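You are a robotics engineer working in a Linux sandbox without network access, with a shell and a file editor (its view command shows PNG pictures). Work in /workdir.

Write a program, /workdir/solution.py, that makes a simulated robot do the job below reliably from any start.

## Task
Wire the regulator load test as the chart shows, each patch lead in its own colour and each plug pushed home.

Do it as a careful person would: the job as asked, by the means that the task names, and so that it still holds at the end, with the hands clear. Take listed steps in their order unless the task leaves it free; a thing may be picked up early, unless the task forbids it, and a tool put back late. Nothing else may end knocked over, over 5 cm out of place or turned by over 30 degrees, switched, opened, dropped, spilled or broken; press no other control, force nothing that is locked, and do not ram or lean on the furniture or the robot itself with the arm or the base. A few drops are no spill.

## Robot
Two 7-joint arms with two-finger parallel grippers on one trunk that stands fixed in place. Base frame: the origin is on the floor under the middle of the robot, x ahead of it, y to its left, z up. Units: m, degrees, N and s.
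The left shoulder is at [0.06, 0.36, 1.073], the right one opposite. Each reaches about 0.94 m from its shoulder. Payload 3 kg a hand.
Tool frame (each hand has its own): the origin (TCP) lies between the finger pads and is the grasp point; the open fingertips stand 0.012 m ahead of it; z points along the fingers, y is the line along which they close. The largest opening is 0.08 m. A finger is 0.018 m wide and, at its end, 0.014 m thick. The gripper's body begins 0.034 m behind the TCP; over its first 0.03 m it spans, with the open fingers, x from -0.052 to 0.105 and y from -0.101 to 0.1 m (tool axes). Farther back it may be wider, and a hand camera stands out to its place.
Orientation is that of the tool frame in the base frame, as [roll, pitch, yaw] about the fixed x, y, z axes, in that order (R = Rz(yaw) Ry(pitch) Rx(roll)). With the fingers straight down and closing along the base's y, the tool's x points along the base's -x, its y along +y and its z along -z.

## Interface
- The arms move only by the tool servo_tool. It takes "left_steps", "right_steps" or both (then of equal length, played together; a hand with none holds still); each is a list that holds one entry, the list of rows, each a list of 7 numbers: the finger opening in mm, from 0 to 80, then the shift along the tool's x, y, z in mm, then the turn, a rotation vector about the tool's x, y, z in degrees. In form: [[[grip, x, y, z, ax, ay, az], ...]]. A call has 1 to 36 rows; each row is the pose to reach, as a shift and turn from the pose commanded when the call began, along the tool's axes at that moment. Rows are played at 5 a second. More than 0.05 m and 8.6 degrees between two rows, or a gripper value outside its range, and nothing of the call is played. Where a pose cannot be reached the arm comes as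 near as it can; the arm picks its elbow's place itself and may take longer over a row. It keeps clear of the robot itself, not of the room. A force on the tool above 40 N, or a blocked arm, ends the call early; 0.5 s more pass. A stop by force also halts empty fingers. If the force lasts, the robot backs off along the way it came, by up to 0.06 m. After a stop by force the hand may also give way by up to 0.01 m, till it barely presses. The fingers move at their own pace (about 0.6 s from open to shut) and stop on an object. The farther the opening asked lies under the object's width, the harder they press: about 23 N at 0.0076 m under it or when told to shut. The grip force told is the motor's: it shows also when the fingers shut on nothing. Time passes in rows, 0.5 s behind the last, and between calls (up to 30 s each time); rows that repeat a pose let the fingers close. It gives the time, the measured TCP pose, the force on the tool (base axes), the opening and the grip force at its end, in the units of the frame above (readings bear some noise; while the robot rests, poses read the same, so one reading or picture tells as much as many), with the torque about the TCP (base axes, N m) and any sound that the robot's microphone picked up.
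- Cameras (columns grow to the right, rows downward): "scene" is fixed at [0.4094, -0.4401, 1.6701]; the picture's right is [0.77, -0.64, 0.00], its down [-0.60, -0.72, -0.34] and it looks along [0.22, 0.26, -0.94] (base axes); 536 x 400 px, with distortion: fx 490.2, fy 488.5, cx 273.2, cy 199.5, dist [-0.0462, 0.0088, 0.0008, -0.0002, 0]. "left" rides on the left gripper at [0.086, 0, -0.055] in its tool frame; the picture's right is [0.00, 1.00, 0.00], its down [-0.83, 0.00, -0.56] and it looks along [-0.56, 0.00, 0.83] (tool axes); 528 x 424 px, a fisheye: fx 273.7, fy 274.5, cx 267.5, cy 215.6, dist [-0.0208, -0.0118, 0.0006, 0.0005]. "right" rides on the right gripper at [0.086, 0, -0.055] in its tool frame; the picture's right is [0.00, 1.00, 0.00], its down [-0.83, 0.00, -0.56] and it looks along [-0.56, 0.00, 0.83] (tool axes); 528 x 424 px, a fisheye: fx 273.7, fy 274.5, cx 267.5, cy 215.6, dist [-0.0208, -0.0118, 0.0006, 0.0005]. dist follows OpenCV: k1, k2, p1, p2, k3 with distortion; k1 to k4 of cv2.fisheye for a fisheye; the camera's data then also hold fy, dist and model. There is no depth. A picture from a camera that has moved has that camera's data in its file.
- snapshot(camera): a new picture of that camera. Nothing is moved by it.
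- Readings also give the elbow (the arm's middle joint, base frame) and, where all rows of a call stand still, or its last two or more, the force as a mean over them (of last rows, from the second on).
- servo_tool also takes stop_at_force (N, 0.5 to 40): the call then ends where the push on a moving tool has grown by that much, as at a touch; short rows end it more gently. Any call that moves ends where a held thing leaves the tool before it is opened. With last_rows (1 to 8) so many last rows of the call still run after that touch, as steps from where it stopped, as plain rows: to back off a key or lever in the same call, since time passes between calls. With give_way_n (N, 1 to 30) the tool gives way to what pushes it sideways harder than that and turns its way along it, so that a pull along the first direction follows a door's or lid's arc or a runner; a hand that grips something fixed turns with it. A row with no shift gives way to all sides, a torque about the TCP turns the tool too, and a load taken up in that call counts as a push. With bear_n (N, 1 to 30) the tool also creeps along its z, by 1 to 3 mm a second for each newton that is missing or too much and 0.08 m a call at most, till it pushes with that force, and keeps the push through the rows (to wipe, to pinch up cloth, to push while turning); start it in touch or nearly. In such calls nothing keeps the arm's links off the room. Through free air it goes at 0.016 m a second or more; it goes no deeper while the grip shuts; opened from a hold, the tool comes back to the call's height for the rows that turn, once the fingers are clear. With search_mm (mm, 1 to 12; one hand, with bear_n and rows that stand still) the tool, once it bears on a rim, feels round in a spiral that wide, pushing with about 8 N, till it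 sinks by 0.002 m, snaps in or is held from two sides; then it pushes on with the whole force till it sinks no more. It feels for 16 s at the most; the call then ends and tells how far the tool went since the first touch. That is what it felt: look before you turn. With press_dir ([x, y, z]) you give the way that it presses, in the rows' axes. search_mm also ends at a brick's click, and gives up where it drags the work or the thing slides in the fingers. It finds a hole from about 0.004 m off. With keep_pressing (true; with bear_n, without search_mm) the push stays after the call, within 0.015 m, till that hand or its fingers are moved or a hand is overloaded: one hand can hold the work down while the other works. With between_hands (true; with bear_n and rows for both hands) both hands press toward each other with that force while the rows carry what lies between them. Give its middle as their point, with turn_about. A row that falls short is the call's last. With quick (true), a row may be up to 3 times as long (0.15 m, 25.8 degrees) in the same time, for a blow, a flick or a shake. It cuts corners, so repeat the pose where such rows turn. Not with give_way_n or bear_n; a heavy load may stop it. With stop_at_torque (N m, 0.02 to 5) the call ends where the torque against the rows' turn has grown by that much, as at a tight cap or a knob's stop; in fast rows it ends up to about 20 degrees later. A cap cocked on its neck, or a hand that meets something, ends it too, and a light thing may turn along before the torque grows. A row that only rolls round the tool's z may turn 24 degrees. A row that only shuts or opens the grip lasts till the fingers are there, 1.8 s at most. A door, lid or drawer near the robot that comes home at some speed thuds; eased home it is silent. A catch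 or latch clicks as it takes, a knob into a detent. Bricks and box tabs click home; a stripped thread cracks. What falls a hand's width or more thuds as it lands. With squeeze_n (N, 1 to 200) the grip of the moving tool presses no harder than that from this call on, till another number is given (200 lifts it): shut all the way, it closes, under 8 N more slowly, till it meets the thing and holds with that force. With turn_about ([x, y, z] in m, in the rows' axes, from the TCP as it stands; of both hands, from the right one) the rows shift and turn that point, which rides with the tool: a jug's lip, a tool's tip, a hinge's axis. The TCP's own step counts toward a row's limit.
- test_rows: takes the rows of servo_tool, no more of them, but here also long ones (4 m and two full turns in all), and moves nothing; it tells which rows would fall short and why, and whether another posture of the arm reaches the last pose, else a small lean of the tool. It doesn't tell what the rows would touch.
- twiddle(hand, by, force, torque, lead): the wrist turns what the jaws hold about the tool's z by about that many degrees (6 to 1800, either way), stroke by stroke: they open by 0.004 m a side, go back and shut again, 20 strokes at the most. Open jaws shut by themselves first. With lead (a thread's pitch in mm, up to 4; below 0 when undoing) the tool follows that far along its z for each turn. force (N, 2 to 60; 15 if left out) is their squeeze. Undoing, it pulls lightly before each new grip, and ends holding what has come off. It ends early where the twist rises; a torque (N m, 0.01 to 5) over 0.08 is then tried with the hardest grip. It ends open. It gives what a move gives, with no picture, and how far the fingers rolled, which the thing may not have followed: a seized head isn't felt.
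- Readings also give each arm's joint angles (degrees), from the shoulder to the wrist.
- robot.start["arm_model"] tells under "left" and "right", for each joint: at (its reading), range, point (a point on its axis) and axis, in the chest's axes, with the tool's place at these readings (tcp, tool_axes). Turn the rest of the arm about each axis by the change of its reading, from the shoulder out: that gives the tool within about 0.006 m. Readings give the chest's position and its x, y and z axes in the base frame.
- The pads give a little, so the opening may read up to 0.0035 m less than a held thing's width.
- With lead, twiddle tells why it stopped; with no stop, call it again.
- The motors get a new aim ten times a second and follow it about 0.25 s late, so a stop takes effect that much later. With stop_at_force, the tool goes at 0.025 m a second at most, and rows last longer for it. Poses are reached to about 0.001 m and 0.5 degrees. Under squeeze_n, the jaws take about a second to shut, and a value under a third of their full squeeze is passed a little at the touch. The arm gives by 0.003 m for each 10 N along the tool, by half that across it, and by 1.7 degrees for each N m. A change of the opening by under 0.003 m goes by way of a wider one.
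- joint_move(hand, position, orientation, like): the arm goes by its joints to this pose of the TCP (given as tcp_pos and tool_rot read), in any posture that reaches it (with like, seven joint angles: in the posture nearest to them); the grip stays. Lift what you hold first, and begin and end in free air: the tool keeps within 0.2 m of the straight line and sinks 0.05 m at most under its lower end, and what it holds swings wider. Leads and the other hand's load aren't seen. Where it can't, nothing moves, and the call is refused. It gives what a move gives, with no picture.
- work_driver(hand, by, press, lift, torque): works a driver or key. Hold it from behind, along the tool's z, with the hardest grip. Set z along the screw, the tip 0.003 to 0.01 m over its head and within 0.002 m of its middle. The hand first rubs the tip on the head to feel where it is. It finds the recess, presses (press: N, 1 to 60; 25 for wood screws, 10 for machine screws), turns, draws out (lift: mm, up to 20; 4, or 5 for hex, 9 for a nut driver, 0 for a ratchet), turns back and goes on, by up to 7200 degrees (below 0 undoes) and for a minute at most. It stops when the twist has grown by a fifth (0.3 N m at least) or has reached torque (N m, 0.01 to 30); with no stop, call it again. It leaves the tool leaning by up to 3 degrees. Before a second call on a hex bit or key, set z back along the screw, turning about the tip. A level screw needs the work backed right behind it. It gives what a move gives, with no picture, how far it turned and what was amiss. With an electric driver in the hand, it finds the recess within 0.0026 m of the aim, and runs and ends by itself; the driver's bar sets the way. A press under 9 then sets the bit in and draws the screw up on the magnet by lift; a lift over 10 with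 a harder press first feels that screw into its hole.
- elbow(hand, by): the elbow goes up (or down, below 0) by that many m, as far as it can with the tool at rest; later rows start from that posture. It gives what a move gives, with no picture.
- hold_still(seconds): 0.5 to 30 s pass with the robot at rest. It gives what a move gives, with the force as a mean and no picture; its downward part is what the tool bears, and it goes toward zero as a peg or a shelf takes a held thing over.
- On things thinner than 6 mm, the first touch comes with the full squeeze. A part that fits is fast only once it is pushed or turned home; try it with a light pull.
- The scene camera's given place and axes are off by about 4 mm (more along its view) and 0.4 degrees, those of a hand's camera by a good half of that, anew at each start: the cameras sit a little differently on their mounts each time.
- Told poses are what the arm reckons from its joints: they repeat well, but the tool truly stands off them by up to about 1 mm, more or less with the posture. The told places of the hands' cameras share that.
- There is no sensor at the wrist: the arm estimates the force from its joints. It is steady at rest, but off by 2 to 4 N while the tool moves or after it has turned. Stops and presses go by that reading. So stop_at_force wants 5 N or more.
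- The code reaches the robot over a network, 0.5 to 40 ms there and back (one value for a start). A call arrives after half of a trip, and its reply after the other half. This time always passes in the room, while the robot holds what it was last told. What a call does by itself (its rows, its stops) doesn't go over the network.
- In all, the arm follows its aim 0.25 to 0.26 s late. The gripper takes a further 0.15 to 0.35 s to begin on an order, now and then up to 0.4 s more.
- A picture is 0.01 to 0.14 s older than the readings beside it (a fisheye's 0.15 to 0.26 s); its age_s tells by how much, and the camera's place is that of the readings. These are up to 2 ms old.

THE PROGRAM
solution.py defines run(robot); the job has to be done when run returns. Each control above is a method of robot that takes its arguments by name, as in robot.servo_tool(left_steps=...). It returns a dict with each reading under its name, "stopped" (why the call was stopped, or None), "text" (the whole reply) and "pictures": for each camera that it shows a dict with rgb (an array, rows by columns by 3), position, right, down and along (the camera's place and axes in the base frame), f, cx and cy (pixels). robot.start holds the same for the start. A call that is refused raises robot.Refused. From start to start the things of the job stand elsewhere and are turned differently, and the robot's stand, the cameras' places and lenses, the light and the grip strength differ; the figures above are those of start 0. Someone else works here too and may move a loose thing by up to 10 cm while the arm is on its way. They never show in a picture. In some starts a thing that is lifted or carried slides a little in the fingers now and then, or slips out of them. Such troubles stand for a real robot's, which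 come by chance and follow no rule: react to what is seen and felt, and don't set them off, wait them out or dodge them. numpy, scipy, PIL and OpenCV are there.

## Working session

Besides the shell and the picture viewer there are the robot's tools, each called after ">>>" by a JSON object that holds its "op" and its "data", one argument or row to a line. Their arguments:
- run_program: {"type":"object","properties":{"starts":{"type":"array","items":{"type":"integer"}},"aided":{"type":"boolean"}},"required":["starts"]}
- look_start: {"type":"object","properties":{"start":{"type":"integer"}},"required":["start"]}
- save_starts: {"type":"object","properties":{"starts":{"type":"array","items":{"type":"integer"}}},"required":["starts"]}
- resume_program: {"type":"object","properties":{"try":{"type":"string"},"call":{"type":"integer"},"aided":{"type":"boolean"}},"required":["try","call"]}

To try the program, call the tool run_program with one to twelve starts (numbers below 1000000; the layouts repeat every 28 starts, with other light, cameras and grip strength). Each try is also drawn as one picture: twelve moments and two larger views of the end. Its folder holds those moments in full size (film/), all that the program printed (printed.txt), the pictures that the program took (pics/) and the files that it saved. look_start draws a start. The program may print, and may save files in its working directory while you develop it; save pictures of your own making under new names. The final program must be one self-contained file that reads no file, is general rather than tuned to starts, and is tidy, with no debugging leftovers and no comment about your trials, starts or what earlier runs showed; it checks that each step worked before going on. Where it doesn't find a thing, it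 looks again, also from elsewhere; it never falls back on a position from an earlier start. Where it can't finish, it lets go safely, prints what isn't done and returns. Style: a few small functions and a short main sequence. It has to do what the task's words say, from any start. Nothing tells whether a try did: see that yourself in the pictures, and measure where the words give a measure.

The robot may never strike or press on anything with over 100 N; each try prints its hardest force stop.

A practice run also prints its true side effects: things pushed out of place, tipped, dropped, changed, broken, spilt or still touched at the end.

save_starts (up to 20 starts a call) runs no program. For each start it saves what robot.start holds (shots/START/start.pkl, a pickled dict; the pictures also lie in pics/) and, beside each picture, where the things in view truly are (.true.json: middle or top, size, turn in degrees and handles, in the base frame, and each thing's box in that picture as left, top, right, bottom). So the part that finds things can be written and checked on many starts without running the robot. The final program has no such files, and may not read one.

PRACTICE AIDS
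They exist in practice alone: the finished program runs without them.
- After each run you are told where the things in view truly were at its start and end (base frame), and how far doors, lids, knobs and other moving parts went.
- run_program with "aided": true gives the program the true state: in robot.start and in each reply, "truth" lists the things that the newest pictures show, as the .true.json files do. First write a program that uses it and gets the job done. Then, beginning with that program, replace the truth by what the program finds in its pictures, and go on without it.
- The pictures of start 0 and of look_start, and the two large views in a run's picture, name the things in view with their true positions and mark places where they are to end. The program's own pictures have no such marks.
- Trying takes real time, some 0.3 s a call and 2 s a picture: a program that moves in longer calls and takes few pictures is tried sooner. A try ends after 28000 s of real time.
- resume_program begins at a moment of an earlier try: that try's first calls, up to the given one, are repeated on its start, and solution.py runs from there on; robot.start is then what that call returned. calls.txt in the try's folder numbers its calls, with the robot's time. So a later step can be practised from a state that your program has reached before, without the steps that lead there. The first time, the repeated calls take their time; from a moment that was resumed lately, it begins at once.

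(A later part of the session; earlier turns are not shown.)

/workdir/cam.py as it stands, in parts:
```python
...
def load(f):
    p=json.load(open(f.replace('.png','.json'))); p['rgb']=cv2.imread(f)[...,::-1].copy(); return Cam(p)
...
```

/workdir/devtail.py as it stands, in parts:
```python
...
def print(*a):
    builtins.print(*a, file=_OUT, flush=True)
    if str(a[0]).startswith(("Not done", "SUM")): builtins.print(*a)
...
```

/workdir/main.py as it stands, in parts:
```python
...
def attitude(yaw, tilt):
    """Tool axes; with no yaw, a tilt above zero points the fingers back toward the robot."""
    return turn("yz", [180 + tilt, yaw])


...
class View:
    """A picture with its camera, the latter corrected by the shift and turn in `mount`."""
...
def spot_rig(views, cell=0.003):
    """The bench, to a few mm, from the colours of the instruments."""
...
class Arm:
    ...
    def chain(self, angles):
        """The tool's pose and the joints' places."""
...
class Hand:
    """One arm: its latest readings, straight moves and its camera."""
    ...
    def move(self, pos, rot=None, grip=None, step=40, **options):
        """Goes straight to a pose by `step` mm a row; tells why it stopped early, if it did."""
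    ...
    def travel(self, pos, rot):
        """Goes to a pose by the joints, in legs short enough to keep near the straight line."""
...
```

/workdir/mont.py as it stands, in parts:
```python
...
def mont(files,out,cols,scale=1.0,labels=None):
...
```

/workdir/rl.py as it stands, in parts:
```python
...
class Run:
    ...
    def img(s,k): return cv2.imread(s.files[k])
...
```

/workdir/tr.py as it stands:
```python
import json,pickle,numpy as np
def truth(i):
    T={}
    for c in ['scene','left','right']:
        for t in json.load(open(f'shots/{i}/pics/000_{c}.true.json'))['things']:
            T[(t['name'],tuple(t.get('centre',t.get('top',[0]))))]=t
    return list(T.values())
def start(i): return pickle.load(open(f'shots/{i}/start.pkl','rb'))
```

```bash
cd /workdir && cat devtail.py && cat mk.sh && cat lg.sh sl.sh seg.sh st.sh && cat rl.py && cat mkx.py && cat e4.py && ls runs && nproc
```

```text
# ---- development logging
import builtins, pickle, time as _time, traceback
_LOG = []
_OUT = open("log.txt", "w")
def print(*a):
    builtins.print(*a, file=_OUT, flush=True)
    if str(a[0]).startswith(("Not done", "SUM")): builtins.print(*a)
class _Proxy:
    def __init__(s, robot):
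        s.r = robot; s.start = robot.start; s.Refused = robot.Refused; s.n = 0; s.last = robot.start; s.truth = []
    def __getattr__(s, name):
        def call(**kw):
            try: r = getattr(s.r, name)(**kw); s.n += 1
            except s.Refused as e:
                print("  REFUSED", name, str(e)[:200]); raise
            if "right_tcp_pos" in r:
                s.last = r
                o = {k: v for k, v in kw.items() if "steps" not in k and k not in ("press_dir", "hand", "position", "orientation", "like")}
                print("    #%d t%.0f" % (s.n, r["time_s"]), name[:5], r["right_tcp_pos"], r["right_tool_rot"], "F", r["right_contact_force"], "gap", r["right_finger_gap"], "q", [round(x) for x in r["right_joint angles"]], o or "", r.get("heard", ""), (r["stopped"] or "")[:90 if "limit" not in (r["stopped"] or "") else 400], [l for l in r["text"].split("\n") if "short" in l] or "")
            elif name == "snapshot":
                p = r["pictures"][kw["camera"]]
                s.truth = [t for t in r.get("truth", []) if "plug" in t["name"]]
                _LOG.append(dict(n=s.n, pic={k: v for k, v in p.items() if k != "rgb"}, truth=r.get("truth"), pos=s.last["right_tcp_pos"], rot=s.last["right_tool_rot"], gap=s.last["right_finger_gap"]))
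                print("    #%d snap %d" % (s.n, len(_LOG) - 1))
            elif "short" in r["text"]:
                print("    #%d" % s.n, r["text"][:170])
            return r
        return call
def _near(colour, c):
    T = [t for t in _P.truth if t["name"].startswith(colour)]
    return min(T, key=lambda t: np.linalg.norm(np.array(t["centre"]) - c)) if T else None
def _report(tag, colour, plug):
    c = plug.tip - 0.027 * plug.axis; t = _near(colour, c)
    if t: print("  TRUE", tag, colour, "err", ((c - t["centre"]) * 1000).round(1), "pitch %.1f true %d" % (yaw_pitch(plug.axis)[1], 90 - t["tilt"]), "yaw %.1f true %.0f" % (yaw_pitch(plug.axis)[0], t["yaw"] + 90))
_fit_held, _look_closely, _run, _survey = fit_held, look_closely, run, survey
def fit_held(view, colour, hand, held):
    out = _fit_held(view, colour, hand, held)
    _LOG[-1].update(held=tuple(held), colour=colour)
    for tag, h in (("prior", held), ("held", out)):
        if h: _report(tag, colour, Plug(hand.pos + hand.rot @ h.tip, hand.rot @ h.axis))
    return out
def look_closely(hand, bench, colour, plug, grasp):
    out = _look_closely(hand, bench, colour, plug, grasp)
    _LOG[-1].update(close=tuple(plug), colour=colour)
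    _report("far", colour, plug)
    if out: _report("close", colour, out)
    return out
_META = {}
def survey(robot, hand):
    out = _survey(robot, hand)
    _META.update(mount=hand.mount, bench=(*out[0].origin[:2], out[0].yaw))
    return out
def run(robot):
    global _P
    _P = _Proxy(robot); t0 = _time.process_time()
    try: _run(_P)
    except Exception: print("SUM crash", traceback.format_exc())
    _P.snapshot(camera="scene")
    print("SUM cpu %.0f calls %d pics %d" % (_time.process_time() - t0, _P.n, len(_LOG)), " ".join(l.split()[1][:3] + ("+" if "True" in l else "-") for l in open("log.txt") if l.startswith("==")))
    pickle.dump((_META, _LOG), open("log.pkl", "wb"))
cat main.py devtail.py > solution.py
d=$(sh rd.sh $1)
awk '/ snap [0-9]/{s=$3} !/^    #/ && !/cand /{print "["s"]" $0}' $d/log.txt | sed 's/np.float64//g; s/\(\.[0-9][0-9][0-9][0-9]\)[0-9]*/\1/g; s/  */ /g' | cut -c1-170
# sl.sh RUN a b : short log between snaps
sh lg.sh $1 | grep -v "TRUE far\|TRUE prior\| close [a-z]* [0-9]" | awk -v a=${2:-0} -v b=${3:-999} '{s=substr($0,2)+0} s>=a && s<=b' | sed 's/ yaw -\?[0-9.]* true -\?[0-9]*$//; s/,//g' | awk '/grasp cost/{g=$0; next} {if(g)print g; g=""; print}'
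# seg.sh RUN snapA snapB
d=$(sh rd.sh $1)
awk -v a=$2 -v b=$3 '/ snap [0-9]/{s=$3} s>=a && s<b {print}' $d/log.txt | sed 's/np.float64//g; s/\(\.[0-9][0-9][0-9][0-9]\)[0-9]*/\1/g; s/,//g; s/  */ /g' | cut -c1-${4:-210}
# st.sh RUN : stops and sounds with the call before
d=$(sh rd.sh $1)
awk '/ snap [0-9]/{s=$3} /^    #/ && (/N on|left the tool|thud|pop|block|short|above/ || (/stopped/ && !/stop_at_force|search_mm/)) || /REFUSED/ {print "  ["s"]" p; print "*["s"]" $0} /^    #.* t[0-9]/{p=$0}' $d/log.txt | sed "s/{'hand': 'right', //; s/'orientation.*}//; s/np.float64//g; s/\(\.[0-9][0-9][0-9]\)[0-9]*/\1/g; s/,//g; s/  */ /g" | cut -c1-${2:-240}
"""Loads a run's log and pictures."""
import glob, pickle, json, cv2, numpy as np, os
import main as M
from mont import mont
def pic(f):
    p=json.load(open(f.replace('.png','.json'))); p={k:(np.array(v) if isinstance(v,list) else v) for k,v in p.items()}; p['rgb']=cv2.imread(f)[...,::-1].copy(); return p
class Run:
    def __init__(s,prefix):
        s.d=os.popen('sh rd.sh %s'%prefix).read().strip()
        s.meta,s.log=pickle.load(open(s.d+'/log.pkl','rb'))
        s.files=sorted([f for f in glob.glob(s.d+'/pics/*.png') if not os.path.basename(f).startswith('000')],key=lambda f:int(os.path.basename(f).split('_')[0]))
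        s.files=s.files[-len(s.log):]
    def pic(s,k):
        p=dict(s.log[k]['pic']); p['rgb']=cv2.imread(s.files[k])[...,::-1].copy(); return p
    def pose(s,k): return np.array(s.log[k]['pos']),M.turn('xyz',s.log[k]['rot'])
    def view(s,k):
        v=M.View(s.pic(k),s.meta['mount']); p,R=s.pose(k)
        for part in M.parts_in_view(s.log[k]['gap']*1000): v.hide(p+part@R.T)
        return v
    def img(s,k): return cv2.imread(s.files[k])
    def bench(s): return M.Bench(*s.meta['bench'][:3])
if __name__=='__main__':
    import sys
    r=Run(sys.argv[1]); ks=[]
    for a in sys.argv[2].split(','):
        if '-' in a[1:]: x,y=a.split('-'); ks+=list(range(int(x),min(int(y)+1,len(r.log))))
        else: ks.append(int(a))
    cols=int(sys.argv[3]) if len(sys.argv)>3 else 3; sc=float(sys.argv[4]) if len(sys.argv)>4 else 0.85
    mont([r.img(k) if 'scene' in r.files[k] else r.img(k)[::-1,::-1].copy() for k in ks],'v/a.png',cols,sc,ks); print(r.d,len(r.log),len(r.files))
"""mkx.py expfile RUN:snap,RUN:snap... : builds an experiment(robot, hand, bench, info) for resume_program; prints the call numbers."""
import sys,numpy as np, main as M
from rl import Run
cases=[]
for a in sys.argv[2].split(','):
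    run,k=a.split(':'); r=Run(run); k=int(k); l=r.log[k]; b=r.bench(); pl=set()
    for line in open(r.d+'/log.txt'):
        if ' snap %d\n'%k in line: break
        if line.startswith('==') and 'True' in line: pl.add(' '.join(line.split()[2:4]))
    cases.append(dict(tag=a,pos=list(l['pos']),mount=r.meta['mount'].tolist(),bench=[float(x) for x in r.meta['bench'][:3]],plugged=sorted(pl),colour=l.get('colour'),held=[x.tolist() for x in l.get('held',[])]))
    print(r.d[5:],'call',l['n'])
s=open('main.py').read()+open('devtail.py').read()+open(sys.argv[1]).read()+f'''
def _run(robot):
    hand = Hand(robot, "right")
    info = min({cases}, key=lambda c: np.linalg.norm(hand.pos - c["pos"]))
    hand.mount = np.array(info["mount"]); bench = Bench(*info["bench"]); hand.arm.wall = bench.origin[1] + WALL
    _META.update(mount=hand.mount, bench=info["bench"])
    bench.plugged = set(info["plugged"]); hand.grip = 0 if hand.holds() else round(hand.gap * 1000)
    info["name"] = min(SOCKETS, key=lambda n: np.linalg.norm(bench.socket(n) - hand.pos))
    if info["held"]: info["held"] = Plug(*map(np.array, info["held"]))
    print("SUM", info["tag"])
    experiment(robot, hand, bench, info)
'''
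open('solution.py','w').write(s)
def experiment(robot, hand, bench, info):
    name, colour = info["name"], info["colour"]
    held = fit_held(hand.look(masked=False), colour, hand, info["held"]); hand.heard = ""
    if find_hole(hand, bench, name, held):
        hand.look(); _report("found", colour, Plug(hand.pos + hand.rot @ held.tip, hand.rot @ held.axis))
        held = straighten(hand, bench, name, held)
        hand.look(); _report("straight", colour, Plug(hand.pos + hand.rot @ held.tip, hand.rot @ held.axis))
        print("SUM", push(hand, held) or push_afresh(hand, bench, name, min(depth(hand, held), 0.012)))
    hand.look(); _report("end", colour, Plug(hand.pos + hand.rot @ held.tip, hand.rot @ held.axis))
003_start8
004_start0
005_start0
006_start0
007_start0
008_start0
009_start0
010_start0
011_start0
011_start1
011_start3
012_start1
013_start1
013_start10
013_start19
013_start2
013_start5
013_start8
014_start19
015_start2
016_start1
017_start5
2
```

View /workdir/start0/pics/000_scene.png

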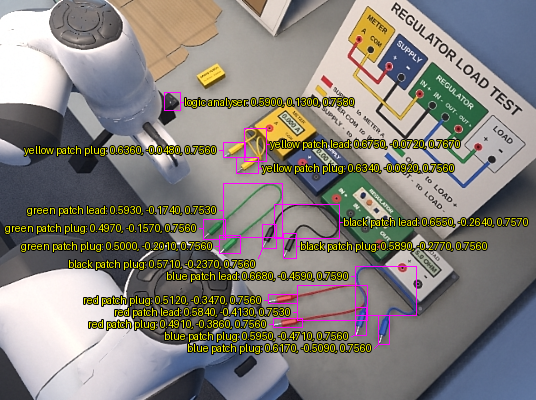

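```bash
cd /workdir && ls runs/013_start19 runs/013_start19/film && cat runs/013_start19/printed.txt | head -20 && sh sl.sh 13.19 | head -90
```

```text
runs/013_start19:
calls.txt
film
film.png
log.pkl
log.txt
pics
printed.txt
solution.py

runs/013_start19/film:
00_0s.png
01_41s.png
02_68s.png
03_114s.png
04_143s.png
05_203s.png
06_254s.png
07_349s.png
08_433s.png
09_600s.png
10_701s.png
11_766s.png
SUM cpu 56 calls 574 pics 78 bla+ bla+ yel+ yel+ red- red+ red+ blu+ blu+ gre+ gre+
[6]calib 10 [11.9 7.6 -0.2 -34.7 0.7 1.6 -0.8 -0.9 1.7 -2.2 0.0 0.0 0.0 0.0 0.0 -0.1 -0.0 0.1] 0.29 [ 0.7628 -0.1773]
[8]black ranked [[0.15 0.0] [0.08 1.0]] [([-0.228 0.061 0.756] [16.0 -1.0]) ([-0.216 0.019 0.756] [16.0 -1.0])]
[8] grasp cost 0.02 [ 0.5521 -0.1575 0.7646] gap 22 lean 41 tilt 50
[10] TRUE close black err [-0.1 2.6 0. ] pitch 0.0 true 0
[10] grasp cost 0.00 [ 0.5517 -0.1575 0.7646] gap 22 lean 40 tilt 50
[11] held fit [(0.566 [0.3 0.0 0.0 1.3]) (0.508 [0.0 -0.0 9.9 1.3])]
[11] TRUE held black err [-0.2 0.7 0. ] pitch 89.9 true 88
[11] depth 0.0
[11] searched 10.6
[11] pushed 16.1 snap [ 0.7646 -0.2107 0.7719]
[12]== black IN - True
[16]black ranked [[0.48 0.0]] [([-0.112 -0.045 0.758] [15.0 8.0])]
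[16] grasp cost 0.35 [ 0.653 -0.2224 0.7683] gap 22 lean 52 tilt 30
[18] TRUE close black err [-0.4 2.9 0.7] pitch 5.1 true 7
[18] grasp cost 0.45 [ 0.6537 -0.2219 0.7682] gap 22 lean 55 tilt 30
[18] lay [ 0.61 -0.188 0.767] [-180. -35. -180.]
[19] held fit [(0.567 [0.5 0.0 -0.0 1.4]) (0.497 [0.4 0.4 8.6 1.4])]
[19] TRUE held black err [-0.7 0.6 0.3] pitch 89.9 true 89
[19] depth 0.7
[19] searched 10.5
[19] pushed 16.0 snap [ 0.7631 -0.1114 0.772 ]
[20]== black SUPPLY - True
[22]yellow ranked [[0.39 0.0] [0.8 1.0]] [([-0.151 0.167 0.755] [38.0 2.0]) ([-0.177 0.202 0.757] [36.0 -3.0])]
[22] grasp cost 0.37 [ 0.6142 -0.0088 0.7658] gap 22 lean 58 tilt 30
[24] TRUE close yellow err [-0.3 3. 0. ] pitch 0.0 true 0
[24] grasp cost 0.40 [ 0.6144 -0.0082 0.7665] gap 22 lean 60 tilt 30
[24] lay [ 0.597 -0.02 0.767] [180. -30. 165.]
[25] held fit [(0.553 [2.1 0.0 0.0 1.4]) (0.5 [2.3 1.6 2.7 1.4])]
[25] TRUE held yellow err [-1.7 0.6 -0.2] pitch 89.3 true 88
[25] depth 1.1
[25] searched 10.7
[25] pushed 16.2 snap [ 0.763 -0.1702 0.7718]
[26]== yellow IN + True
[28]yellow ranked [[0.4 0.0]] [([-0.149 0.151 0.758] [-31.0 13.0])]
[28] grasp cost 0.06 [ 0.6163 -0.0281 0.767 ] gap 22 lean 37 tilt 40
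[30] TRUE close yellow err [-1. 1.7 -0.9] pitch 13.2 true 15
[30] grasp cost 0.06 [ 0.6161 -0.0279 0.7681] gap 22 lean 37 tilt 40
[30] lay [ 0.611 -0.045 0.765] [180. -50. 165.]
[31] held fit [(0.46 [-1.3 0.0 -0.0 1.4]) (0.394 [-1.9 1.7 12.7 1.5])]
[31] TRUE held yellow err [-2.1 0.8 0. ] pitch 86.2 true 90
[31] depth 0.2
[31] searched 10.6
[31] pushed 16.0 snap [ 0.7597 -0.0099 0.772 ]
[32]== yellow METER COM True
[34]red ranked [[0.43 0.0] [0.22 1.0]] [([-0.231 -0.055 0.755] [-1.0 0.0]) ([-0.229 -0.099 0.755] [0.0 -0.0])]
[34] grasp cost 0.01 [ 0.5385 -0.2768 0.7646] gap 22 lean 40 tilt 50
[36] TRUE close red err [-0.5 1.6 0. ] pitch 0.0 true 0
[36] grasp cost 0.00 [ 0.5385 -0.2772 0.7646] gap 22 lean 40 tilt 50
[37] held fit [(0.553 [0.2 -0.0 0.0 1.3]) (0.496 [0.4 1.3 3.7 1.3])]
[37] TRUE held red err [-0.1 0.2 0.2] pitch 89.9 true 89
[37] depth 0.2
[37] searched 10.7
[37] pushed 14.3 [ 0.7639 -0.0713 0.7737]
[37] pushed 17.9 [ 0.7656 -0.0711 0.7701]
[38] held fit [(0.531 [-4.7 -0.0 0.0 1.5]) (0.459 [-4.1 -0.7 9.2 1.6])]
[38] TRUE held red err [ 1.8 0.6 -0.4] pitch 89.4 true 89
[38] depth 0.8
[38] searched 10.2
[38] pushed 12.5 [ 0.7655 -0.0714 0.7755]
[38] pushed 18.6 [ 0.7609 -0.0715 0.7694]
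[39] held fit [(0.425 [-6.1 0.0 0.0 1.9]) (0.402 [-5.6 3.3 4.5 1.8])]
[39] TRUE held red err [-2.9 0.4 0.4] pitch 89.6 true 89
[39] depth -0.5
[39] searched 9.8
[39] pushed 13.7 [ 0.761 -0.0713 0.7743]
[39] pushed 16.1 [ 0.7636 -0.0711 0.7719]
[39] lay [ 0.54 -0.272 0.765] [-180. -50. -180.]
[39]== red SUPPLY + False
[41]red ranked [[2.14 0.0] [0.66 1.0]] [([-0.171 0.015 0.757] [-118.0 -5.0]) ([-0.216 -0.086 0.758] [19.0 8.0])]
[41] grasp cost 0.44 [ 0.5475 -0.2631 0.7686] gap 22 lean 62 tilt 20
[43] TRUE close red err [ 1.7 3.3 -1. ] pitch 0.0 true 4
[43] grasp cost 0.77 [ 0.549 -0.2628 0.7675] gap 22 lean 70 tilt 20
[43] lay [ 0.548 -0.26 0.768] [-180. -20. -180.]
[44] held fit [(0.545 [4.0 0.0 0.0 1.5]) (0.495 [4.2 1.6 4.7 1.5])]
[44] TRUE held red err [-1.7 0.2 -0.1] pitch 89.8 true 90
[44] depth 0.5
[44] searched 11.1
[44] pushed 16.3 snap [ 0.7629 -0.0714 0.7717]
[45]== red SUPPLY + True
[47]red ranked [[1.03 0.0]] [([-0.134 0.093 0.756] [104.0 -0.0])]
[47] grasp cost 0.61 [ 0.6283 -0.0835 0.7676] gap 22 lean 70 tilt 20
[49] TRUE close red err [-2.2 2.8 0. ] pitch 0.0 true 0
[49] grasp cost 0.57 [ 0.6278 -0.0827 0.7665] gap 22 lean 60 tilt 30
[49] lay [ 0.586 -0.056 0.767] [-180. -30. -180.]
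[50] held fit [(0.472 [2.8 0.0 -0.0 1.5]) (0.43 [3.4 2.7 5.6 1.5])]
[50] TRUE held red err [-1.4 0.2 -0.4] pitch 89.8 true 89
[50] depth 0.6
[50] searched 10.9
[50] pushed 16.3 snap [0.763 0.0306 0.7717]
[51]== red METER A True
```

```bash
cd /workdir && cat t9.py mont.py rd.sh; ls runs/013_start19/*.png runs/*.png 2>/dev/null
```

```text
import sys, numpy as np, cv2, main as M
from tr import *
from mont import mont
ims=[]; ks=[int(a) for a in sys.argv[1].split(',')]
for i in ks:
    S=start(i); V={c:M.View(p) for c,p in S['pictures'].items()}; b=M.spot_rig(list(V.values()))
    P=b.world(M.lattice(np.arange(0.06,-0.29,-0.001),np.arange(0.33,-0.37,-0.001),0.755)[:,:,0])
    out=None; best=None
    for c in ('scene','left','right'):
        v=V[c]
        if c!='scene':
            p=np.array(S[c+'_tcp_pos']); R=M.turn('xyz',S[c+'_tool_rot'])
            for part in M.parts_in_view(80): v.hide(p+part@R.T)
        im=v.sample(S['pictures'][c]['rgb'].astype(np.float32),P); d=np.linalg.norm(P-v.pos,axis=-1)/v.picture['f']*(1.3 if c=='scene' else 1); d[np.isnan(im[...,0])]=9
        if out is None: out,best=im,d
        else: m=d<best; out[m]=im[m]; best[m]=d[m]
    ims.append(np.uint8(np.nan_to_num(out))[...,::-1].copy())
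mont(ims,'v/a.png',3,0.72,ks)
import sys,cv2,numpy as np
def mont(files,out,cols,scale=1.0,labels=None):
    ims=[cv2.imread(f) if isinstance(f,str) else f for f in files]
    h=max(i.shape[0] for i in ims);w=max(i.shape[1] for i in ims)
    rows=(len(ims)+cols-1)//cols
    M=np.zeros((rows*h,cols*w,3),np.uint8)
    for k,i in enumerate(ims):
        M[(k//cols)*h:(k//cols)*h+i.shape[0],(k%cols)*w:(k%cols)*w+i.shape[1]]=i
        if labels: cv2.putText(M,str(labels[k]),((k%cols)*w+5,(k//cols)*h+20),0,0.6,(0,0,255),2)
    if scale!=1: M=cv2.resize(M,None,fx=scale,fy=scale,interpolation=cv2.INTER_CUBIC if scale>1 else cv2.INTER_AREA)
    cv2.imwrite(out,M)
# rd.sh 11.3 -> folder
n=${1%%.*}; s=${1#*.}; [ "$n" = "$1" ] && s='*'
ls -d runs/$(printf %03d $n)_start$s | tail -1
runs/013_start19/film.png
```

View /workdir/runs/013_start19/film.png

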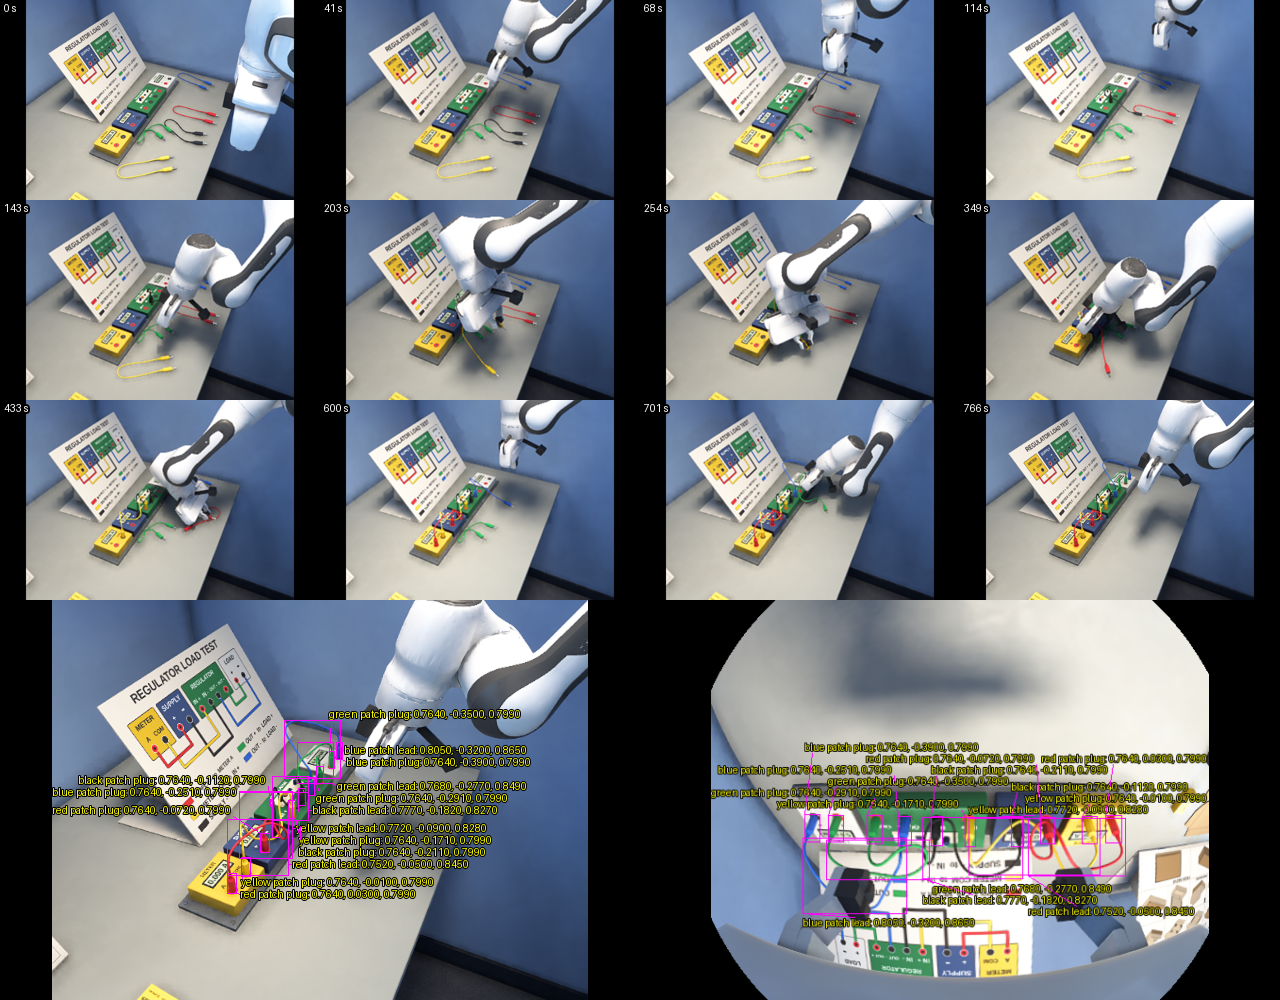

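```bash
cd /workdir && sh seg.sh 13.19 10 13 220
```

```text
 #43 snap 10
 close black 0.73 [ 0.5469 -0.1588 0.7559] [15.7 0.6]
 TRUE far black err [ 0.4 2.5 -0.1] pitch -1.1 true 0 yaw 15.9 true 16
 TRUE close black err [-0.1 2.6 0. ] pitch 0.0 true 0 yaw 15.7 true 16
 grasp cost 0.00 [ 0.5517 -0.1575 0.7646] gap 22 lean 40 tilt 50
 #44 t61 servo [0.5513 -0.1578 0.7806] [-180.0 -50.1 -164.1] F [1.2 -1.9 3.1] gap 0.0223 q [15 54 8 82 -1 95 7] 
 #45 t63 servo [0.5518 -0.1579 0.7642] [180.0 -49.9 -164.4] F [-1.0 -1.6 1.3] gap 0.0223 q [15 56 8 81 -1 94 7] {'stop_at_force': 8} stopped in row 7 (right hand): the force on the tool changed by as much as was asked; t
 #46 t64 servo [0.5518 -0.1578 0.7642] [180.0 -49.9 -164.4] F [-0.5 -1.0 0.8] gap 0.0113 q [15 56 8 81 -1 94 7] 
 #47 t66 servo [0.5515 -0.158 0.8197] [180.0 -49.9 -164.4] F [2.6 1.1 -4.1] gap 0.0113 q [14 49 8 83 -1 97 7] 
 #48 t67 joint [0.5569 -0.1586 0.9254] [-176.7 -29.7 -172.9] F [0.7 1.2 -2.8] gap 0.0113 q [14 26 8 103 1 81 14] {'hand': 'right' 'position': [0.5571 -0.1579 0.9248] 'orientation': [-176.6101 -29.6669 -172.9689] 'like': 
 #49 t68 joint [0.5631 -0.1581 1.0303] [179.7 -10.0 -179.8] F [2.2 1.7 -4.2] gap 0.0113 q [14 6 7 115 3 68 19] {'hand': 'right' 'position': [0.5628 -0.1579 1.03] 'orientation': [-180.0 -10.0000 -179.9419] 'like': [17.867
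 #50 t69 joint [0.5631 -0.1788 1.0302] [179.7 -10.1 -179.7] F [0.1 2.4 -3.3] gap 0.0113 q [12 5 6 116 3 68 17] {'hand': 'right' 'position': [0.5628 -0.1785 1.03] 'orientation': [-180.0 -10.0000 -179.9419] 'like': [16.444
 #51 t70 joint [0.5633 -0.1787 0.8904] [-179.8 -9.9 -179.8] F [2.4 -0.1 -1.8] gap 0.0113 q [13 17 6 123 1 49 18] {'hand': 'right' 'position': [0.5628 -0.1785 0.89] 'orientation': [-180.0 -10.0000 -179.9419] 'like': [11.0
 #52 t72 joint [0.6344 -0.2081 0.8574] [180.0 14.8 180.0] F [0.8 2.2 -3.7] gap 0.0113 q [18 23 -4 128 -9 15 24] {'hand': 'right' 'position': [0.6342 -0.2086 0.8570] 'orientation': [-180.0 15.0000 -179.9419] 'like': [18.2
 #53 t73 joint [0.7542 -0.2082 0.8405] [-180.0 40.1 -179.9] F [2.4 1.3 -5.4] gap 0.0113 q [32 44 -21 113 -5 -13 27] {'hand': 'right' 'position': [0.7542 -0.2084 0.8400] 'orientation': [-180.0 40.1000 -179.9419] 'like': [
 #54 t74 hold_ [0.7542 -0.2083 0.8404] [180.0 40.0 180.0] F [2.7 1.1 -5.5] gap 0.0113 q [32 44 -21 113 -5 -12 27] {'seconds': 0.6} 
 #55 snap 11
 held fit [(0.566 [0.3 0.0 0.0 1.3]) (0.508 [0.0 -0.0 9.9 1.3])]
 TRUE prior black err [-0.2 0.7 0.4] pitch 89.9 true 88 yaw -0.0 true -1
 TRUE held black err [-0.2 0.7 0. ] pitch 89.9 true 88 yaw -0.0 true -1
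 #56 t76 servo [0.7546 -0.2087 0.8271] [180.0 40.1 180.0] F [0.7 0.8 -3.3] gap 0.0113 q [32 46 -21 112 -5 -14 27] 
 #57 t76 servo [0.7547 -0.2086 0.826] [180.0 40.0 180.0] F [1.3 1.0 -3.5] gap 0.0113 q [32 46 -21 112 -5 -14 27] 
 #58 t78 servo [0.7543 -0.2086 0.8223] [179.9 40.2 179.9] F [0.5 1.8 0.7] gap 0.0113 q [32 46 -21 112 -5 -14 27] {'stop_at_force': 9} stopped in row 6 (right hand): the force on the tool changed by as much as was asked; 
 depth 0.0
 #59 t83 servo [0.7552 -0.2105 0.8115] [-179.5 41.5 -179.1] F [1.4 1.2 2.5] gap 0.0113 q [32 48 -22 111 -4 -17 27] {'bear_n': 6 'search_mm': 5} stopped in row 2 (right hand): it sank and bears again or is held from two s
 searched 10.6
 #60 t85 servo [0.7549 -0.2106 0.806] [-179.6 41.9 -179.3] F [-5.2 -3.9 15.3] gap 0.0113 q [32 50 -22 111 -3 -18 27] {'stop_at_force': 26} snap 
 pushed 16.1 snap [ 0.7646 -0.2107 0.7719]
 #61 t87 servo [0.7548 -0.2106 0.8062] [-179.5 41.9 -179.2] F [-0.2 -1.5 -0.4] gap 0.0202 q [33 50 -22 111 -3 -18 27] 
 #62 t88 servo [0.7255 -0.2111 0.8174] [179.9 31.7 179.9] F [-1.0 -0.6 -1.3] gap 0.0202 q [27 41 -15 116 -7 -6 25] 
 #63 t89 hold_ [0.7255 -0.2109 0.8175] [179.8 31.7 179.9] F [-0.9 -0.8 -0.7] gap 0.0202 q [27 41 -15 116 -7 -6 25] {'seconds': 0.6} 
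 #64 snap 12
 #65 t90 joint [0.6534 -0.2087 0.8701] [180.0 20.0 -179.9] F [-1.3 -1.4 -0.6] gap 0.0202 q [22 24 -8 127 -10 10 24] {'hand': 'right' 'position': [0.6528 -0.2085 0.87] 'orientation': [-180.0 20.0000 -179.9419] 'like': [22
== black IN - True
 #66 t92 joint [0.643 -0.2387 0.9054] [-178.2 7.7 179.4] F [-1.0 -1.4 -1.7] gap 0.0202 q [11 18 1 123 -7 32 19] {'hand': 'right' 'position': [0.6431 -0.2386 0.9050] 'orientation': [-178.2592 7.6553 179.2113] 'like': [10.
 #67 t93 joint [0.6329 -0.2692 0.9403] [-179.8 -5.0 -180.0] F [0.5 -3.6 -3.1] gap 0.0202 q [6 17 3 115 0 53 9] {'hand': 'right' 'position': [0.6329 -0.2686 0.94] 'orientation': [-180.0 -4.9999 -179.9419] 'like': [3.4464 
 #68 t95 servo [0.6336 -0.269 0.9404] [-179.8 -5.0 -180.0] F [-0.2 -2.7 -2.2] gap 0.0797 q [6 17 3 115 0 53 9] 
 #69 t96 hold_ [0.6336 -0.269 0.9404] [-179.8 -5.1 -180.0] F [-0.3 -2.6 -2.4] gap 0.0797 q [6 17 3 115 0 53 9] {'seconds': 0.6} 
```

```bash
cd /workdir && sh st.sh 13.8 170 | head -12; echo; sh st.sh 13.5 170 | head -12; python3 - <<'E'
import json,glob
for i in (0,19,5):
    T=json.load(open(glob.glob(f'shots/{i}/pics/*scene.true.json')[0]))
    T=T if isinstance(T,list) else T.get('things',T)
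    for t in T:
        if 'lead' in t['name']: print(i,{k:v for k,v in t.items() if k!='box'})
E
```

```text
 [36] #250 t317 joint [0.663 -0.082 0.866] [179.8 20.8 179.8] F [27.4 -12.7 -9.6] gap 0.020 q [36 31 -12 115 -12 16 38] 'position': [0.653 -0.072 0.87] 
*[36] #251 t318 joint [0.669 -0.101 0.882] [-179.1 14.8 178.5] F [23.4 1.3 -13.1] gap 0.019 q [29 29 -5 112 -10 27 35] 'position': [0.648 -0.107 0.903] stopped (right han
 [37] #253 t328 hold_ [0.676 -0.101 0.880] [-179.1 15.7 178.2] F [5.6 -0.8 -4.6] gap 0.026 q [29 30 -6 111 -11 26 35] {'seconds': 0.6} 
*[37] #255 t329 joint [0.676 -0.080 0.889] [-179.0 6.4 178.8] F [18.7 -13.1 -12.3] gap 0.026 q [24 32 1 102 -6 40 31] 'position': [0.633 -0.013 0.94] stopped (right hand)
 [38] #256 t330 hold_ [0.676 -0.081 0.889] [-179.2 6.2 178.2] F [16.6 -12.6 -13.2] gap 0.026 q [24 32 1 102 -6 41 31] {'seconds': 0.6} 
*[38] #258 t335 joint [0.674 -0.116 0.901] [-179.0 5.4 177.1] F [26.2 17.8 -20.3] gap 0.026 q [21 28 1 106 -6 41 29] 'position': [0.649 -0.186 0.929] stopped (right hand)
 [39] #259 t336 hold_ [0.674 -0.117 0.901] [-178.9 5.0 177.4] F [23.7 16.9 -20.4] gap 0.025 q [21 29 1 106 -6 42 29] {'seconds': 0.6} 
*[39] #261 t337 joint [0.672 -0.132 0.907] [-179.0 4.9 177.1] F [-2.5 -6.1 -0.3] gap 0.025 q [20 28 1 106 -6 42 28] 'position': [0.648 -0.264 0.935] pop pop stopped (righ

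 [31] #185 t267 servo [0.647 -0.063 0.815] [179.5 40.1 179.4] F [-1.0 -0.9 -0.8] gap 0.020 q [67 48 -40 121 -7 -13 54] 
*[31] #186 t268 servo [0.654 -0.061 0.803] [-179.7 35.2 179.7] F [0.2 -0.5 -0.7] gap 0.023 q [60 46 -34 118 -10 -7 52] stopped in row 2 (right hand): the force on the too
 [44] #293 t426 hold_ [0.631 -0.064 0.811] [-179.5 30.4 179.7] F [0.3 -6.2 -10.7] gap 0.020 q [59 41 -30 122 -4 -2 43] {'seconds': 0.6} 
*[44] #295 t428 joint [0.586 -0.073 0.821] [-179.3 23.7 177.6] F [0.0 2.0 -8.1] gap 0.020 q [57 32 -27 128 -13 4 50] 'position': [0.552 -0.060 0.87] pop stopped (right ha
 [73] #483 t665 servo [0.654 -0.341 0.815] [-179.7 41.2 179.8] F [-1.4 -0.7 3.4] gap 0.011 q [10 36 -8 135 -2 -32 8] {'stop_at_force': 9} 
*[73] #484 t666 servo [0.654 -0.341 0.810] [-179.6 41.4 179.8] F [-1.7 0.9 8.9] gap 0.011 q [10 37 -8 135 -2 -33 7] {'stop_at_force': 26} ['right hand out of reach approa
 [101] #637 t864 servo [0.615 -0.350 0.829] [-179.8 -0.1 175.6] F [-0.9 0.6 -1.9] gap 0.002 q [-3 24 4 126 -4 30 8] 
*[101] #638 t866 joint [0.506 -0.372 0.828] [-179.8 -0.2 175.6] F [-0.7 -0.8 -0.2] gap 0.002 q [-6 12 4 147 -3 21 5] 'position': [0.506 -0.372 0.829] pop 
0 {'name': 'yellow patch lead', 'centre': [0.675, -0.072, 0.767], 'corners': [[0.662, -0.049, 0.756], [0.661, -0.107, 0.771], [0.687, -0.086, 0.762], [0.684, -0.042, 0.78]], 'top_z': 0.794}
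0 {'name': 'green patch lead', 'centre': [0.593, -0.174, 0.753], 'corners': [[0.645, -0.155, 0.752], [0.523, -0.156, 0.756], [0.526, -0.2, 0.756], [0.647, -0.186, 0.752]], 'top_z': 0.756}
0 {'name': 'black patch lead', 'centre': [0.655, -0.264, 0.757], 'corners': [[0.631, -0.216, 0.752], [0.594, -0.226, 0.756], [0.667, -0.318, 0.761], [0.692, -0.29, 0.765]], 'top_z': 0.766}
0 {'name': 'red patch lead', 'centre': [0.584, -0.413, 0.753], 'corners': [[0.535, -0.36, 0.756], [0.513, -0.398, 0.756], [0.623, -0.452, 0.752], [0.638, -0.425, 0.752]], 'top_z': 0.756}
0 {'name': 'blue patch lead', 'centre': [0.668, -0.459, 0.759], 'corners': [[0.68, -0.409, 0.758], [0.646, -0.407, 0.755], [0.639, -0.496, 0.756], [0.687, -0.519, 0.761]], 'top_z': 0.766}
19 {'name': 'yellow patch lead', 'centre': [0.674, 0.06, 0.753], 'corners': [[0.707, 0.105, 0.752], [0.606, 0.037, 0.756], [0.632, 0.002, 0.756], [0.726, 0.08, 0.752]], 'top_z': 0.756}
19 {'name': 'green patch lead', 'centre': [0.715, -0.087, 0.759], 'corners': [[0.712, -0.03, 0.768], [0.675, -0.142, 0.756], [0.7, -0.145, 0.754], [0.729, -0.04, 0.754]], 'top_z': 0.776}
19 {'name': 'black patch lead', 'centre': [0.628, -0.15, 0.753], 'corners': [[0.558, -0.112, 0.756], [0.57, -0.155, 0.756], [0.675, -0.187, 0.752], [0.681, -0.16, 0.752]], 'top_z': 0.756}
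19 {'name': 'red patch lead', 'centre': [0.626, -0.255, 0.753], 'corners': [[0.679, -0.238, 0.752], [0.557, -0.235, 0.756], [0.558, -0.279, 0.756], [0.68, -0.27, 0.752]], 'top_z': 0.756}
19 {'name': 'blue patch lead', 'centre': [0.703, -0.48, 0.753], 'corners': [[0.642, -0.441, 0.756], [0.631, -0.483, 0.756], [0.75, -0.51, 0.752], [0.758, -0.48, 0.752]], 'top_z': 0.756}
5 {'name': 'yellow patch lead', 'centre': [0.614, 0.003, 0.756], 'corners': [[0.623, 0.043, 0.752], [0.587, -0.013, 0.763], [0.613, -0.028, 0.755], [0.633, 0.039, 0.752]], 'top_z': 0.763}
5 {'name': 'green patch lead', 'centre': [0.618, -0.113, 0.757], 'corners': [[0.627, -0.065, 0.752], [0.615, -0.065, 0.753], [0.605, -0.149, 0.756], [0.626, -0.143, 0.756]], 'top_z': 0.766}
5 {'name': 'black patch lead', 'centre': [0.558, -0.249, 0.754], 'corners': [[0.499, -0.205, 0.756], [0.488, -0.246, 0.756], [0.604, -0.281, 0.756], [0.613, -0.251, 0.756]], 'top_z': 0.756}
5 {'name': 'red patch lead', 'centre': [0.564, -0.299, 0.754], 'corners': [[0.616, -0.28, 0.752], [0.499, -0.29, 0.756], [0.492, -0.321, 0.756], [0.618, -0.311, 0.752]], 'top_z': 0.756}
5 {'name': 'blue patch lead', 'centre': [0.555, -0.51, 0.753], 'corners': [[0.513, -0.451, 0.756], [0.487, -0.486, 0.756], [0.588, -0.555, 0.752], [0.607, -0.53, 0.752]], 'top_z': 0.756}
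```

```bash
cd /workdir && python3 - <<'E'
from rl import *
a=Run('13.8'); b=Run('13.5')
ims=[a.img(k)[::-1,::-1].copy() for k in (35,36,37)]+[b.img(k)[::-1,::-1].copy() for k in (42,43,44)]
mont(ims,'v/a.png',3,0.85,['8:35','8:36','8:37','5:42','5:43','5:44'])
E
```

```text
(no output)
```

View /workdir/v/a.png

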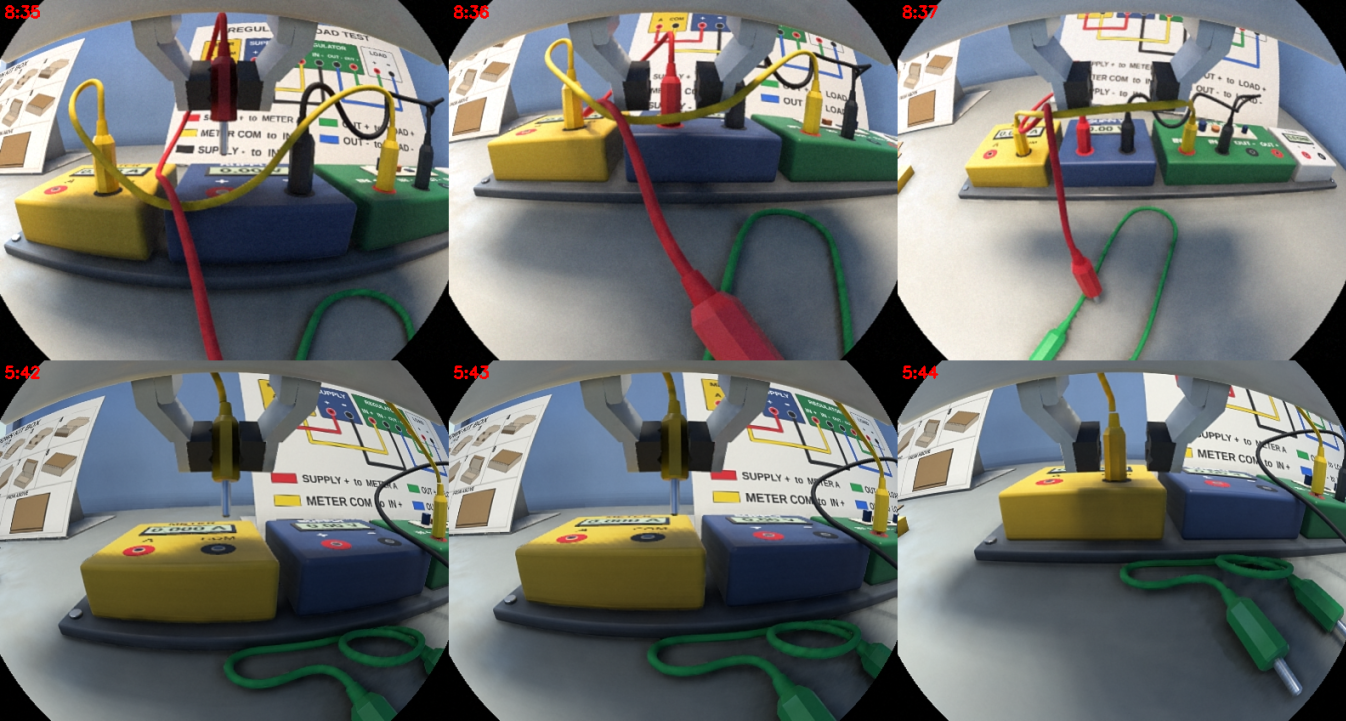

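```bash
cd /workdir && cp main.py main_v3.py && cat main.py > solution.py && cat >> solution.py <<'E'


def run(robot):
    hand = Hand(robot, "right")
    b = spot_rig([View(p) for p in robot.start["pictures"].values()])
    print("rig", b.origin.round(3))
    for x, z in ((0.55, 0.86), (0.66, 0.95)):
        y = b.origin[1] - 0.22
        hand.travel(np.array([x, y, 1.0]), attitude(0, 0))
        hand.travel(np.array([x, y, z]), attitude(0, 0))
        hand.move(hand.pos - [0, 0.004, 0])
        s = hand.move(hand.pos - [0, 0.11, 0], step=3, stop_at_force=6)
        print(x, z, hand.pos.round(4), (hand.pos[1] - b.origin[1]).round(4), bool(s), hand.arm.chain(hand.angles)[2][[3, 5], 1].round(3))
        hand.move(np.array([x, y, z]))
E
```

```text
(no output)
```

>>> {"op": "run_program", "data": {
  "starts": [10,0,5],
  "aided": true
}}

```text
start 10: the program ran to its end; ended at 17 s after 11 calls; force stops 0; side effects: none; picture: runs/018_start10/film.png
truly, at the start (base frame, m): yellow patch lead middle [0.646, -0.041, 0.753]; yellow patch plug middle [0.568, 0.018, 0.756], turned -114.0 degrees; yellow patch plug middle [0.55, -0.023, 0.756], turned -114.0 degrees; green patch lead middle [0.693, -0.142, 0.755]; green patch plug middle [0.629, -0.068, 0.756], turned -113.0 degrees; green patch plug middle [0.612, -0.107, 0.756], turned -114.0 degrees; black patch lead middle [0.702, -0.184, 0.754]; black patch plug middle [0.636, -0.16, 0.756], turned -102.0 degrees; black patch plug middle [0.627, -0.203, 0.756], turned -102.0 degrees; red patch lead middle [0.699, -0.29, 0.753]; red patch plug middle [0.632, -0.274, 0.756], turned -109.0 degrees; red patch plug middle [0.618, -0.315, 0.756], turned -109.0 degrees; blue patch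 lead middle [0.692, -0.465, 0.774]; blue patch plug middle [0.682, -0.445, 0.756], turned -127.0 degrees; blue patch plug middle [0.655, -0.48, 0.756], turned -127.0 degrees; logic analyser middle [0.64, 0.23, 0.758], turned 7.0 degrees
truly, at the end (base frame, m): yellow patch lead middle [0.646, -0.041, 0.753]; yellow patch plug middle [0.568, 0.018, 0.756], turned -114.0 degrees; yellow patch plug middle [0.55, -0.023, 0.756], turned -114.0 degrees; green patch lead middle [0.693, -0.142, 0.755]; green patch plug middle [0.629, -0.068, 0.756], turned -113.0 degrees; green patch plug middle [0.612, -0.107, 0.756], turned -114.0 degrees; black patch lead middle [0.702, -0.184, 0.754]; black patch plug middle [0.636, -0.16, 0.756], turned -102.0 degrees; black patch plug middle [0.627, -0.203, 0.756], turned -102.0 degrees; red patch lead middle [0.699, -0.29, 0.753]; red patch plug middle [0.632, -0.274, 0.756], turned -109.0 degrees; red patch plug middle [0.618, -0.315, 0.756], turned -109.0 degrees; blue patch lead middle [0.692, -0.465, 0.774]; blue patch plug middle [0.682, -0.445, 0.756], turned -127.0 degrees; blue patch plug middle [0.655, -0.48, 0.756], turned -127.0 degrees; logic analyser middle [0.64, 0.23, 0.758], turned 7.0 degrees
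rig [ 0.763 -0.182  0.   ]
0.55 0.86 [ 0.5492 -0.4491  0.86  ] -0.2671 True [-0.391 -0.435]
0.66 0.95 [ 0.6595 -0.4491  0.95  ] -0.2671 True [-0.39  -0.437]

start 0: the program ran to its end; ended at 19 s after 12 calls; force stops 0; side effects: none; picture: runs/018_start0/film.png
truly, at the start (base frame, m): yellow patch lead middle [0.675, -0.072, 0.767]; yellow patch plug middle [0.636, -0.048, 0.756], turned -93.0 degrees; yellow patch plug middle [0.634, -0.092, 0.756], turned -92.0 degrees; green patch lead middle [0.593, -0.174, 0.753]; green patch plug middle [0.497, -0.157, 0.756], turned -86.0 degrees; green patch plug middle [0.5, -0.201, 0.756], turned -86.0 degrees; black patch lead middle [0.655, -0.264, 0.757]; black patch plug middle [0.571, -0.237, 0.756], turned -65.0 degrees; black patch plug middle [0.589, -0.277, 0.756], turned -65.0 degrees; red patch lead middle [0.584, -0.413, 0.753]; red patch plug middle [0.512, -0.347, 0.756], turned -119.0 degrees; red patch plug middle [0.491, -0.386, 0.756], turned -119.0 degrees; blue patch lead middle [0.668, -0.459, 0.759]; blue patch plug middle [0.595, -0.471, 0.756], turned -60.0 degrees; blue patch plug middle [0.617, -0.509, 0.756], turned -60.0 degrees; logic analyser middle [0.59, 0.13, 0.758], turned 7.0 degrees
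truly, at the end (base frame, m): yellow patch lead middle [0.675, -0.072, 0.767]; yellow patch plug middle [0.636, -0.048, 0.756], turned -93.0 degrees; yellow patch plug middle [0.634, -0.092, 0.756], turned -92.0 degrees; green patch lead middle [0.593, -0.174, 0.753]; green patch plug middle [0.497, -0.157, 0.756], turned -86.0 degrees; green patch plug middle [0.5, -0.201, 0.756], turned -86.0 degrees; black patch lead middle [0.655, -0.264, 0.757]; black patch plug middle [0.571, -0.237, 0.756], turned -65.0 degrees; black patch plug middle [0.589, -0.277, 0.756], turned -65.0 degrees; red patch lead middle [0.584, -0.413, 0.753]; red patch plug middle [0.512, -0.347, 0.756], turned -119.0 degrees; red patch plug middle [0.491, -0.386, 0.756], turned -119.0 degrees; blue patch lead middle [0.668, -0.459, 0.759]; blue patch plug middle [0.595, -0.471, 0.756], turned -60.0 degrees; blue patch plug middle [0.617, -0.509, 0.756], turned -60.0 degrees; logic analyser middle [0.59, 0.13, 0.758], turned 7.0 degrees
rig [ 0.712 -0.281  0.   ]
0.55 0.86 [ 0.5496 -0.5497  0.8596] -0.2687 True [-0.424 -0.518]
0.66 0.95 [ 0.6598 -0.5495  0.9495] -0.2685 True [-0.423 -0.524]

start 5: the program ran to its end; ended at 19 s after 10 calls; force stops 0; side effects: none; picture: runs/018_start5/film.png
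truly, at the start (base frame, m): yellow patch lead middle [0.614, 0.003, 0.756]; yellow patch plug middle [0.573, 0.022, 0.756], turned -96.0 degrees; yellow patch plug middle [0.568, -0.022, 0.756], turned -96.0 degrees; green patch lead middle [0.618, -0.113, 0.757]; green patch plug middle [0.573, -0.109, 0.756], turned -82.0 degrees; green patch plug middle [0.58, -0.153, 0.756], turned -82.0 degrees; black patch lead middle [0.558, -0.249, 0.754]; black patch plug middle [0.475, -0.196, 0.756], turned -110.0 degrees; black patch plug middle [0.463, -0.238, 0.756], turned -109.0 degrees; red patch lead middle [0.564, -0.299, 0.754]; red patch plug middle [0.474, -0.295, 0.756], turned -78.0 degrees; red patch plug middle [0.466, -0.324, 0.756], turned -84.0 degrees; blue patch lead middle [0.555, -0.51, 0.753]; blue patch plug middle [0.492, -0.435, 0.756], turned -127.0 degrees; blue patch plug middle [0.466, -0.471, 0.756], turned -127.0 degrees; fuse pack middle [0.66, 0.175, 0.758], turned -4.0 degrees
truly, at the end (base frame, m): yellow patch lead middle [0.614, 0.003, 0.756]; yellow patch plug middle [0.573, 0.022, 0.756], turned -96.0 degrees; yellow patch plug middle [0.568, -0.022, 0.756], turned -96.0 degrees; green patch lead middle [0.618, -0.113, 0.757]; green patch plug middle [0.573, -0.109, 0.756], turned -82.0 degrees; green patch plug middle [0.58, -0.153, 0.756], turned -82.0 degrees; black patch lead middle [0.558, -0.249, 0.754]; black patch plug middle [0.475, -0.196, 0.756], turned -110.0 degrees; black patch plug middle [0.463, -0.238, 0.756], turned -109.0 degrees; red patch lead middle [0.564, -0.299, 0.754]; red patch plug middle [0.474, -0.295, 0.756], turned -78.0 degrees; red patch plug middle [0.466, -0.324, 0.756], turned -84.0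 degrees; blue patch lead middle [0.555, -0.51, 0.753]; blue patch plug middle [0.492, -0.435, 0.756], turned -127.0 degrees; blue patch plug middle [0.466, -0.471, 0.756], turned -127.0 degrees; wiring chart middle [0.859, -0.304, 0.883], turned -89.0 degrees
rig [ 0.658 -0.233  0.   ]
0.55 0.86 [ 0.5504 -0.5     0.8599] -0.267 True [-0.409 -0.479]
0.66 0.95 [ 0.6601 -0.5006  0.9496] -0.2676 True [-0.408 -0.482]
```

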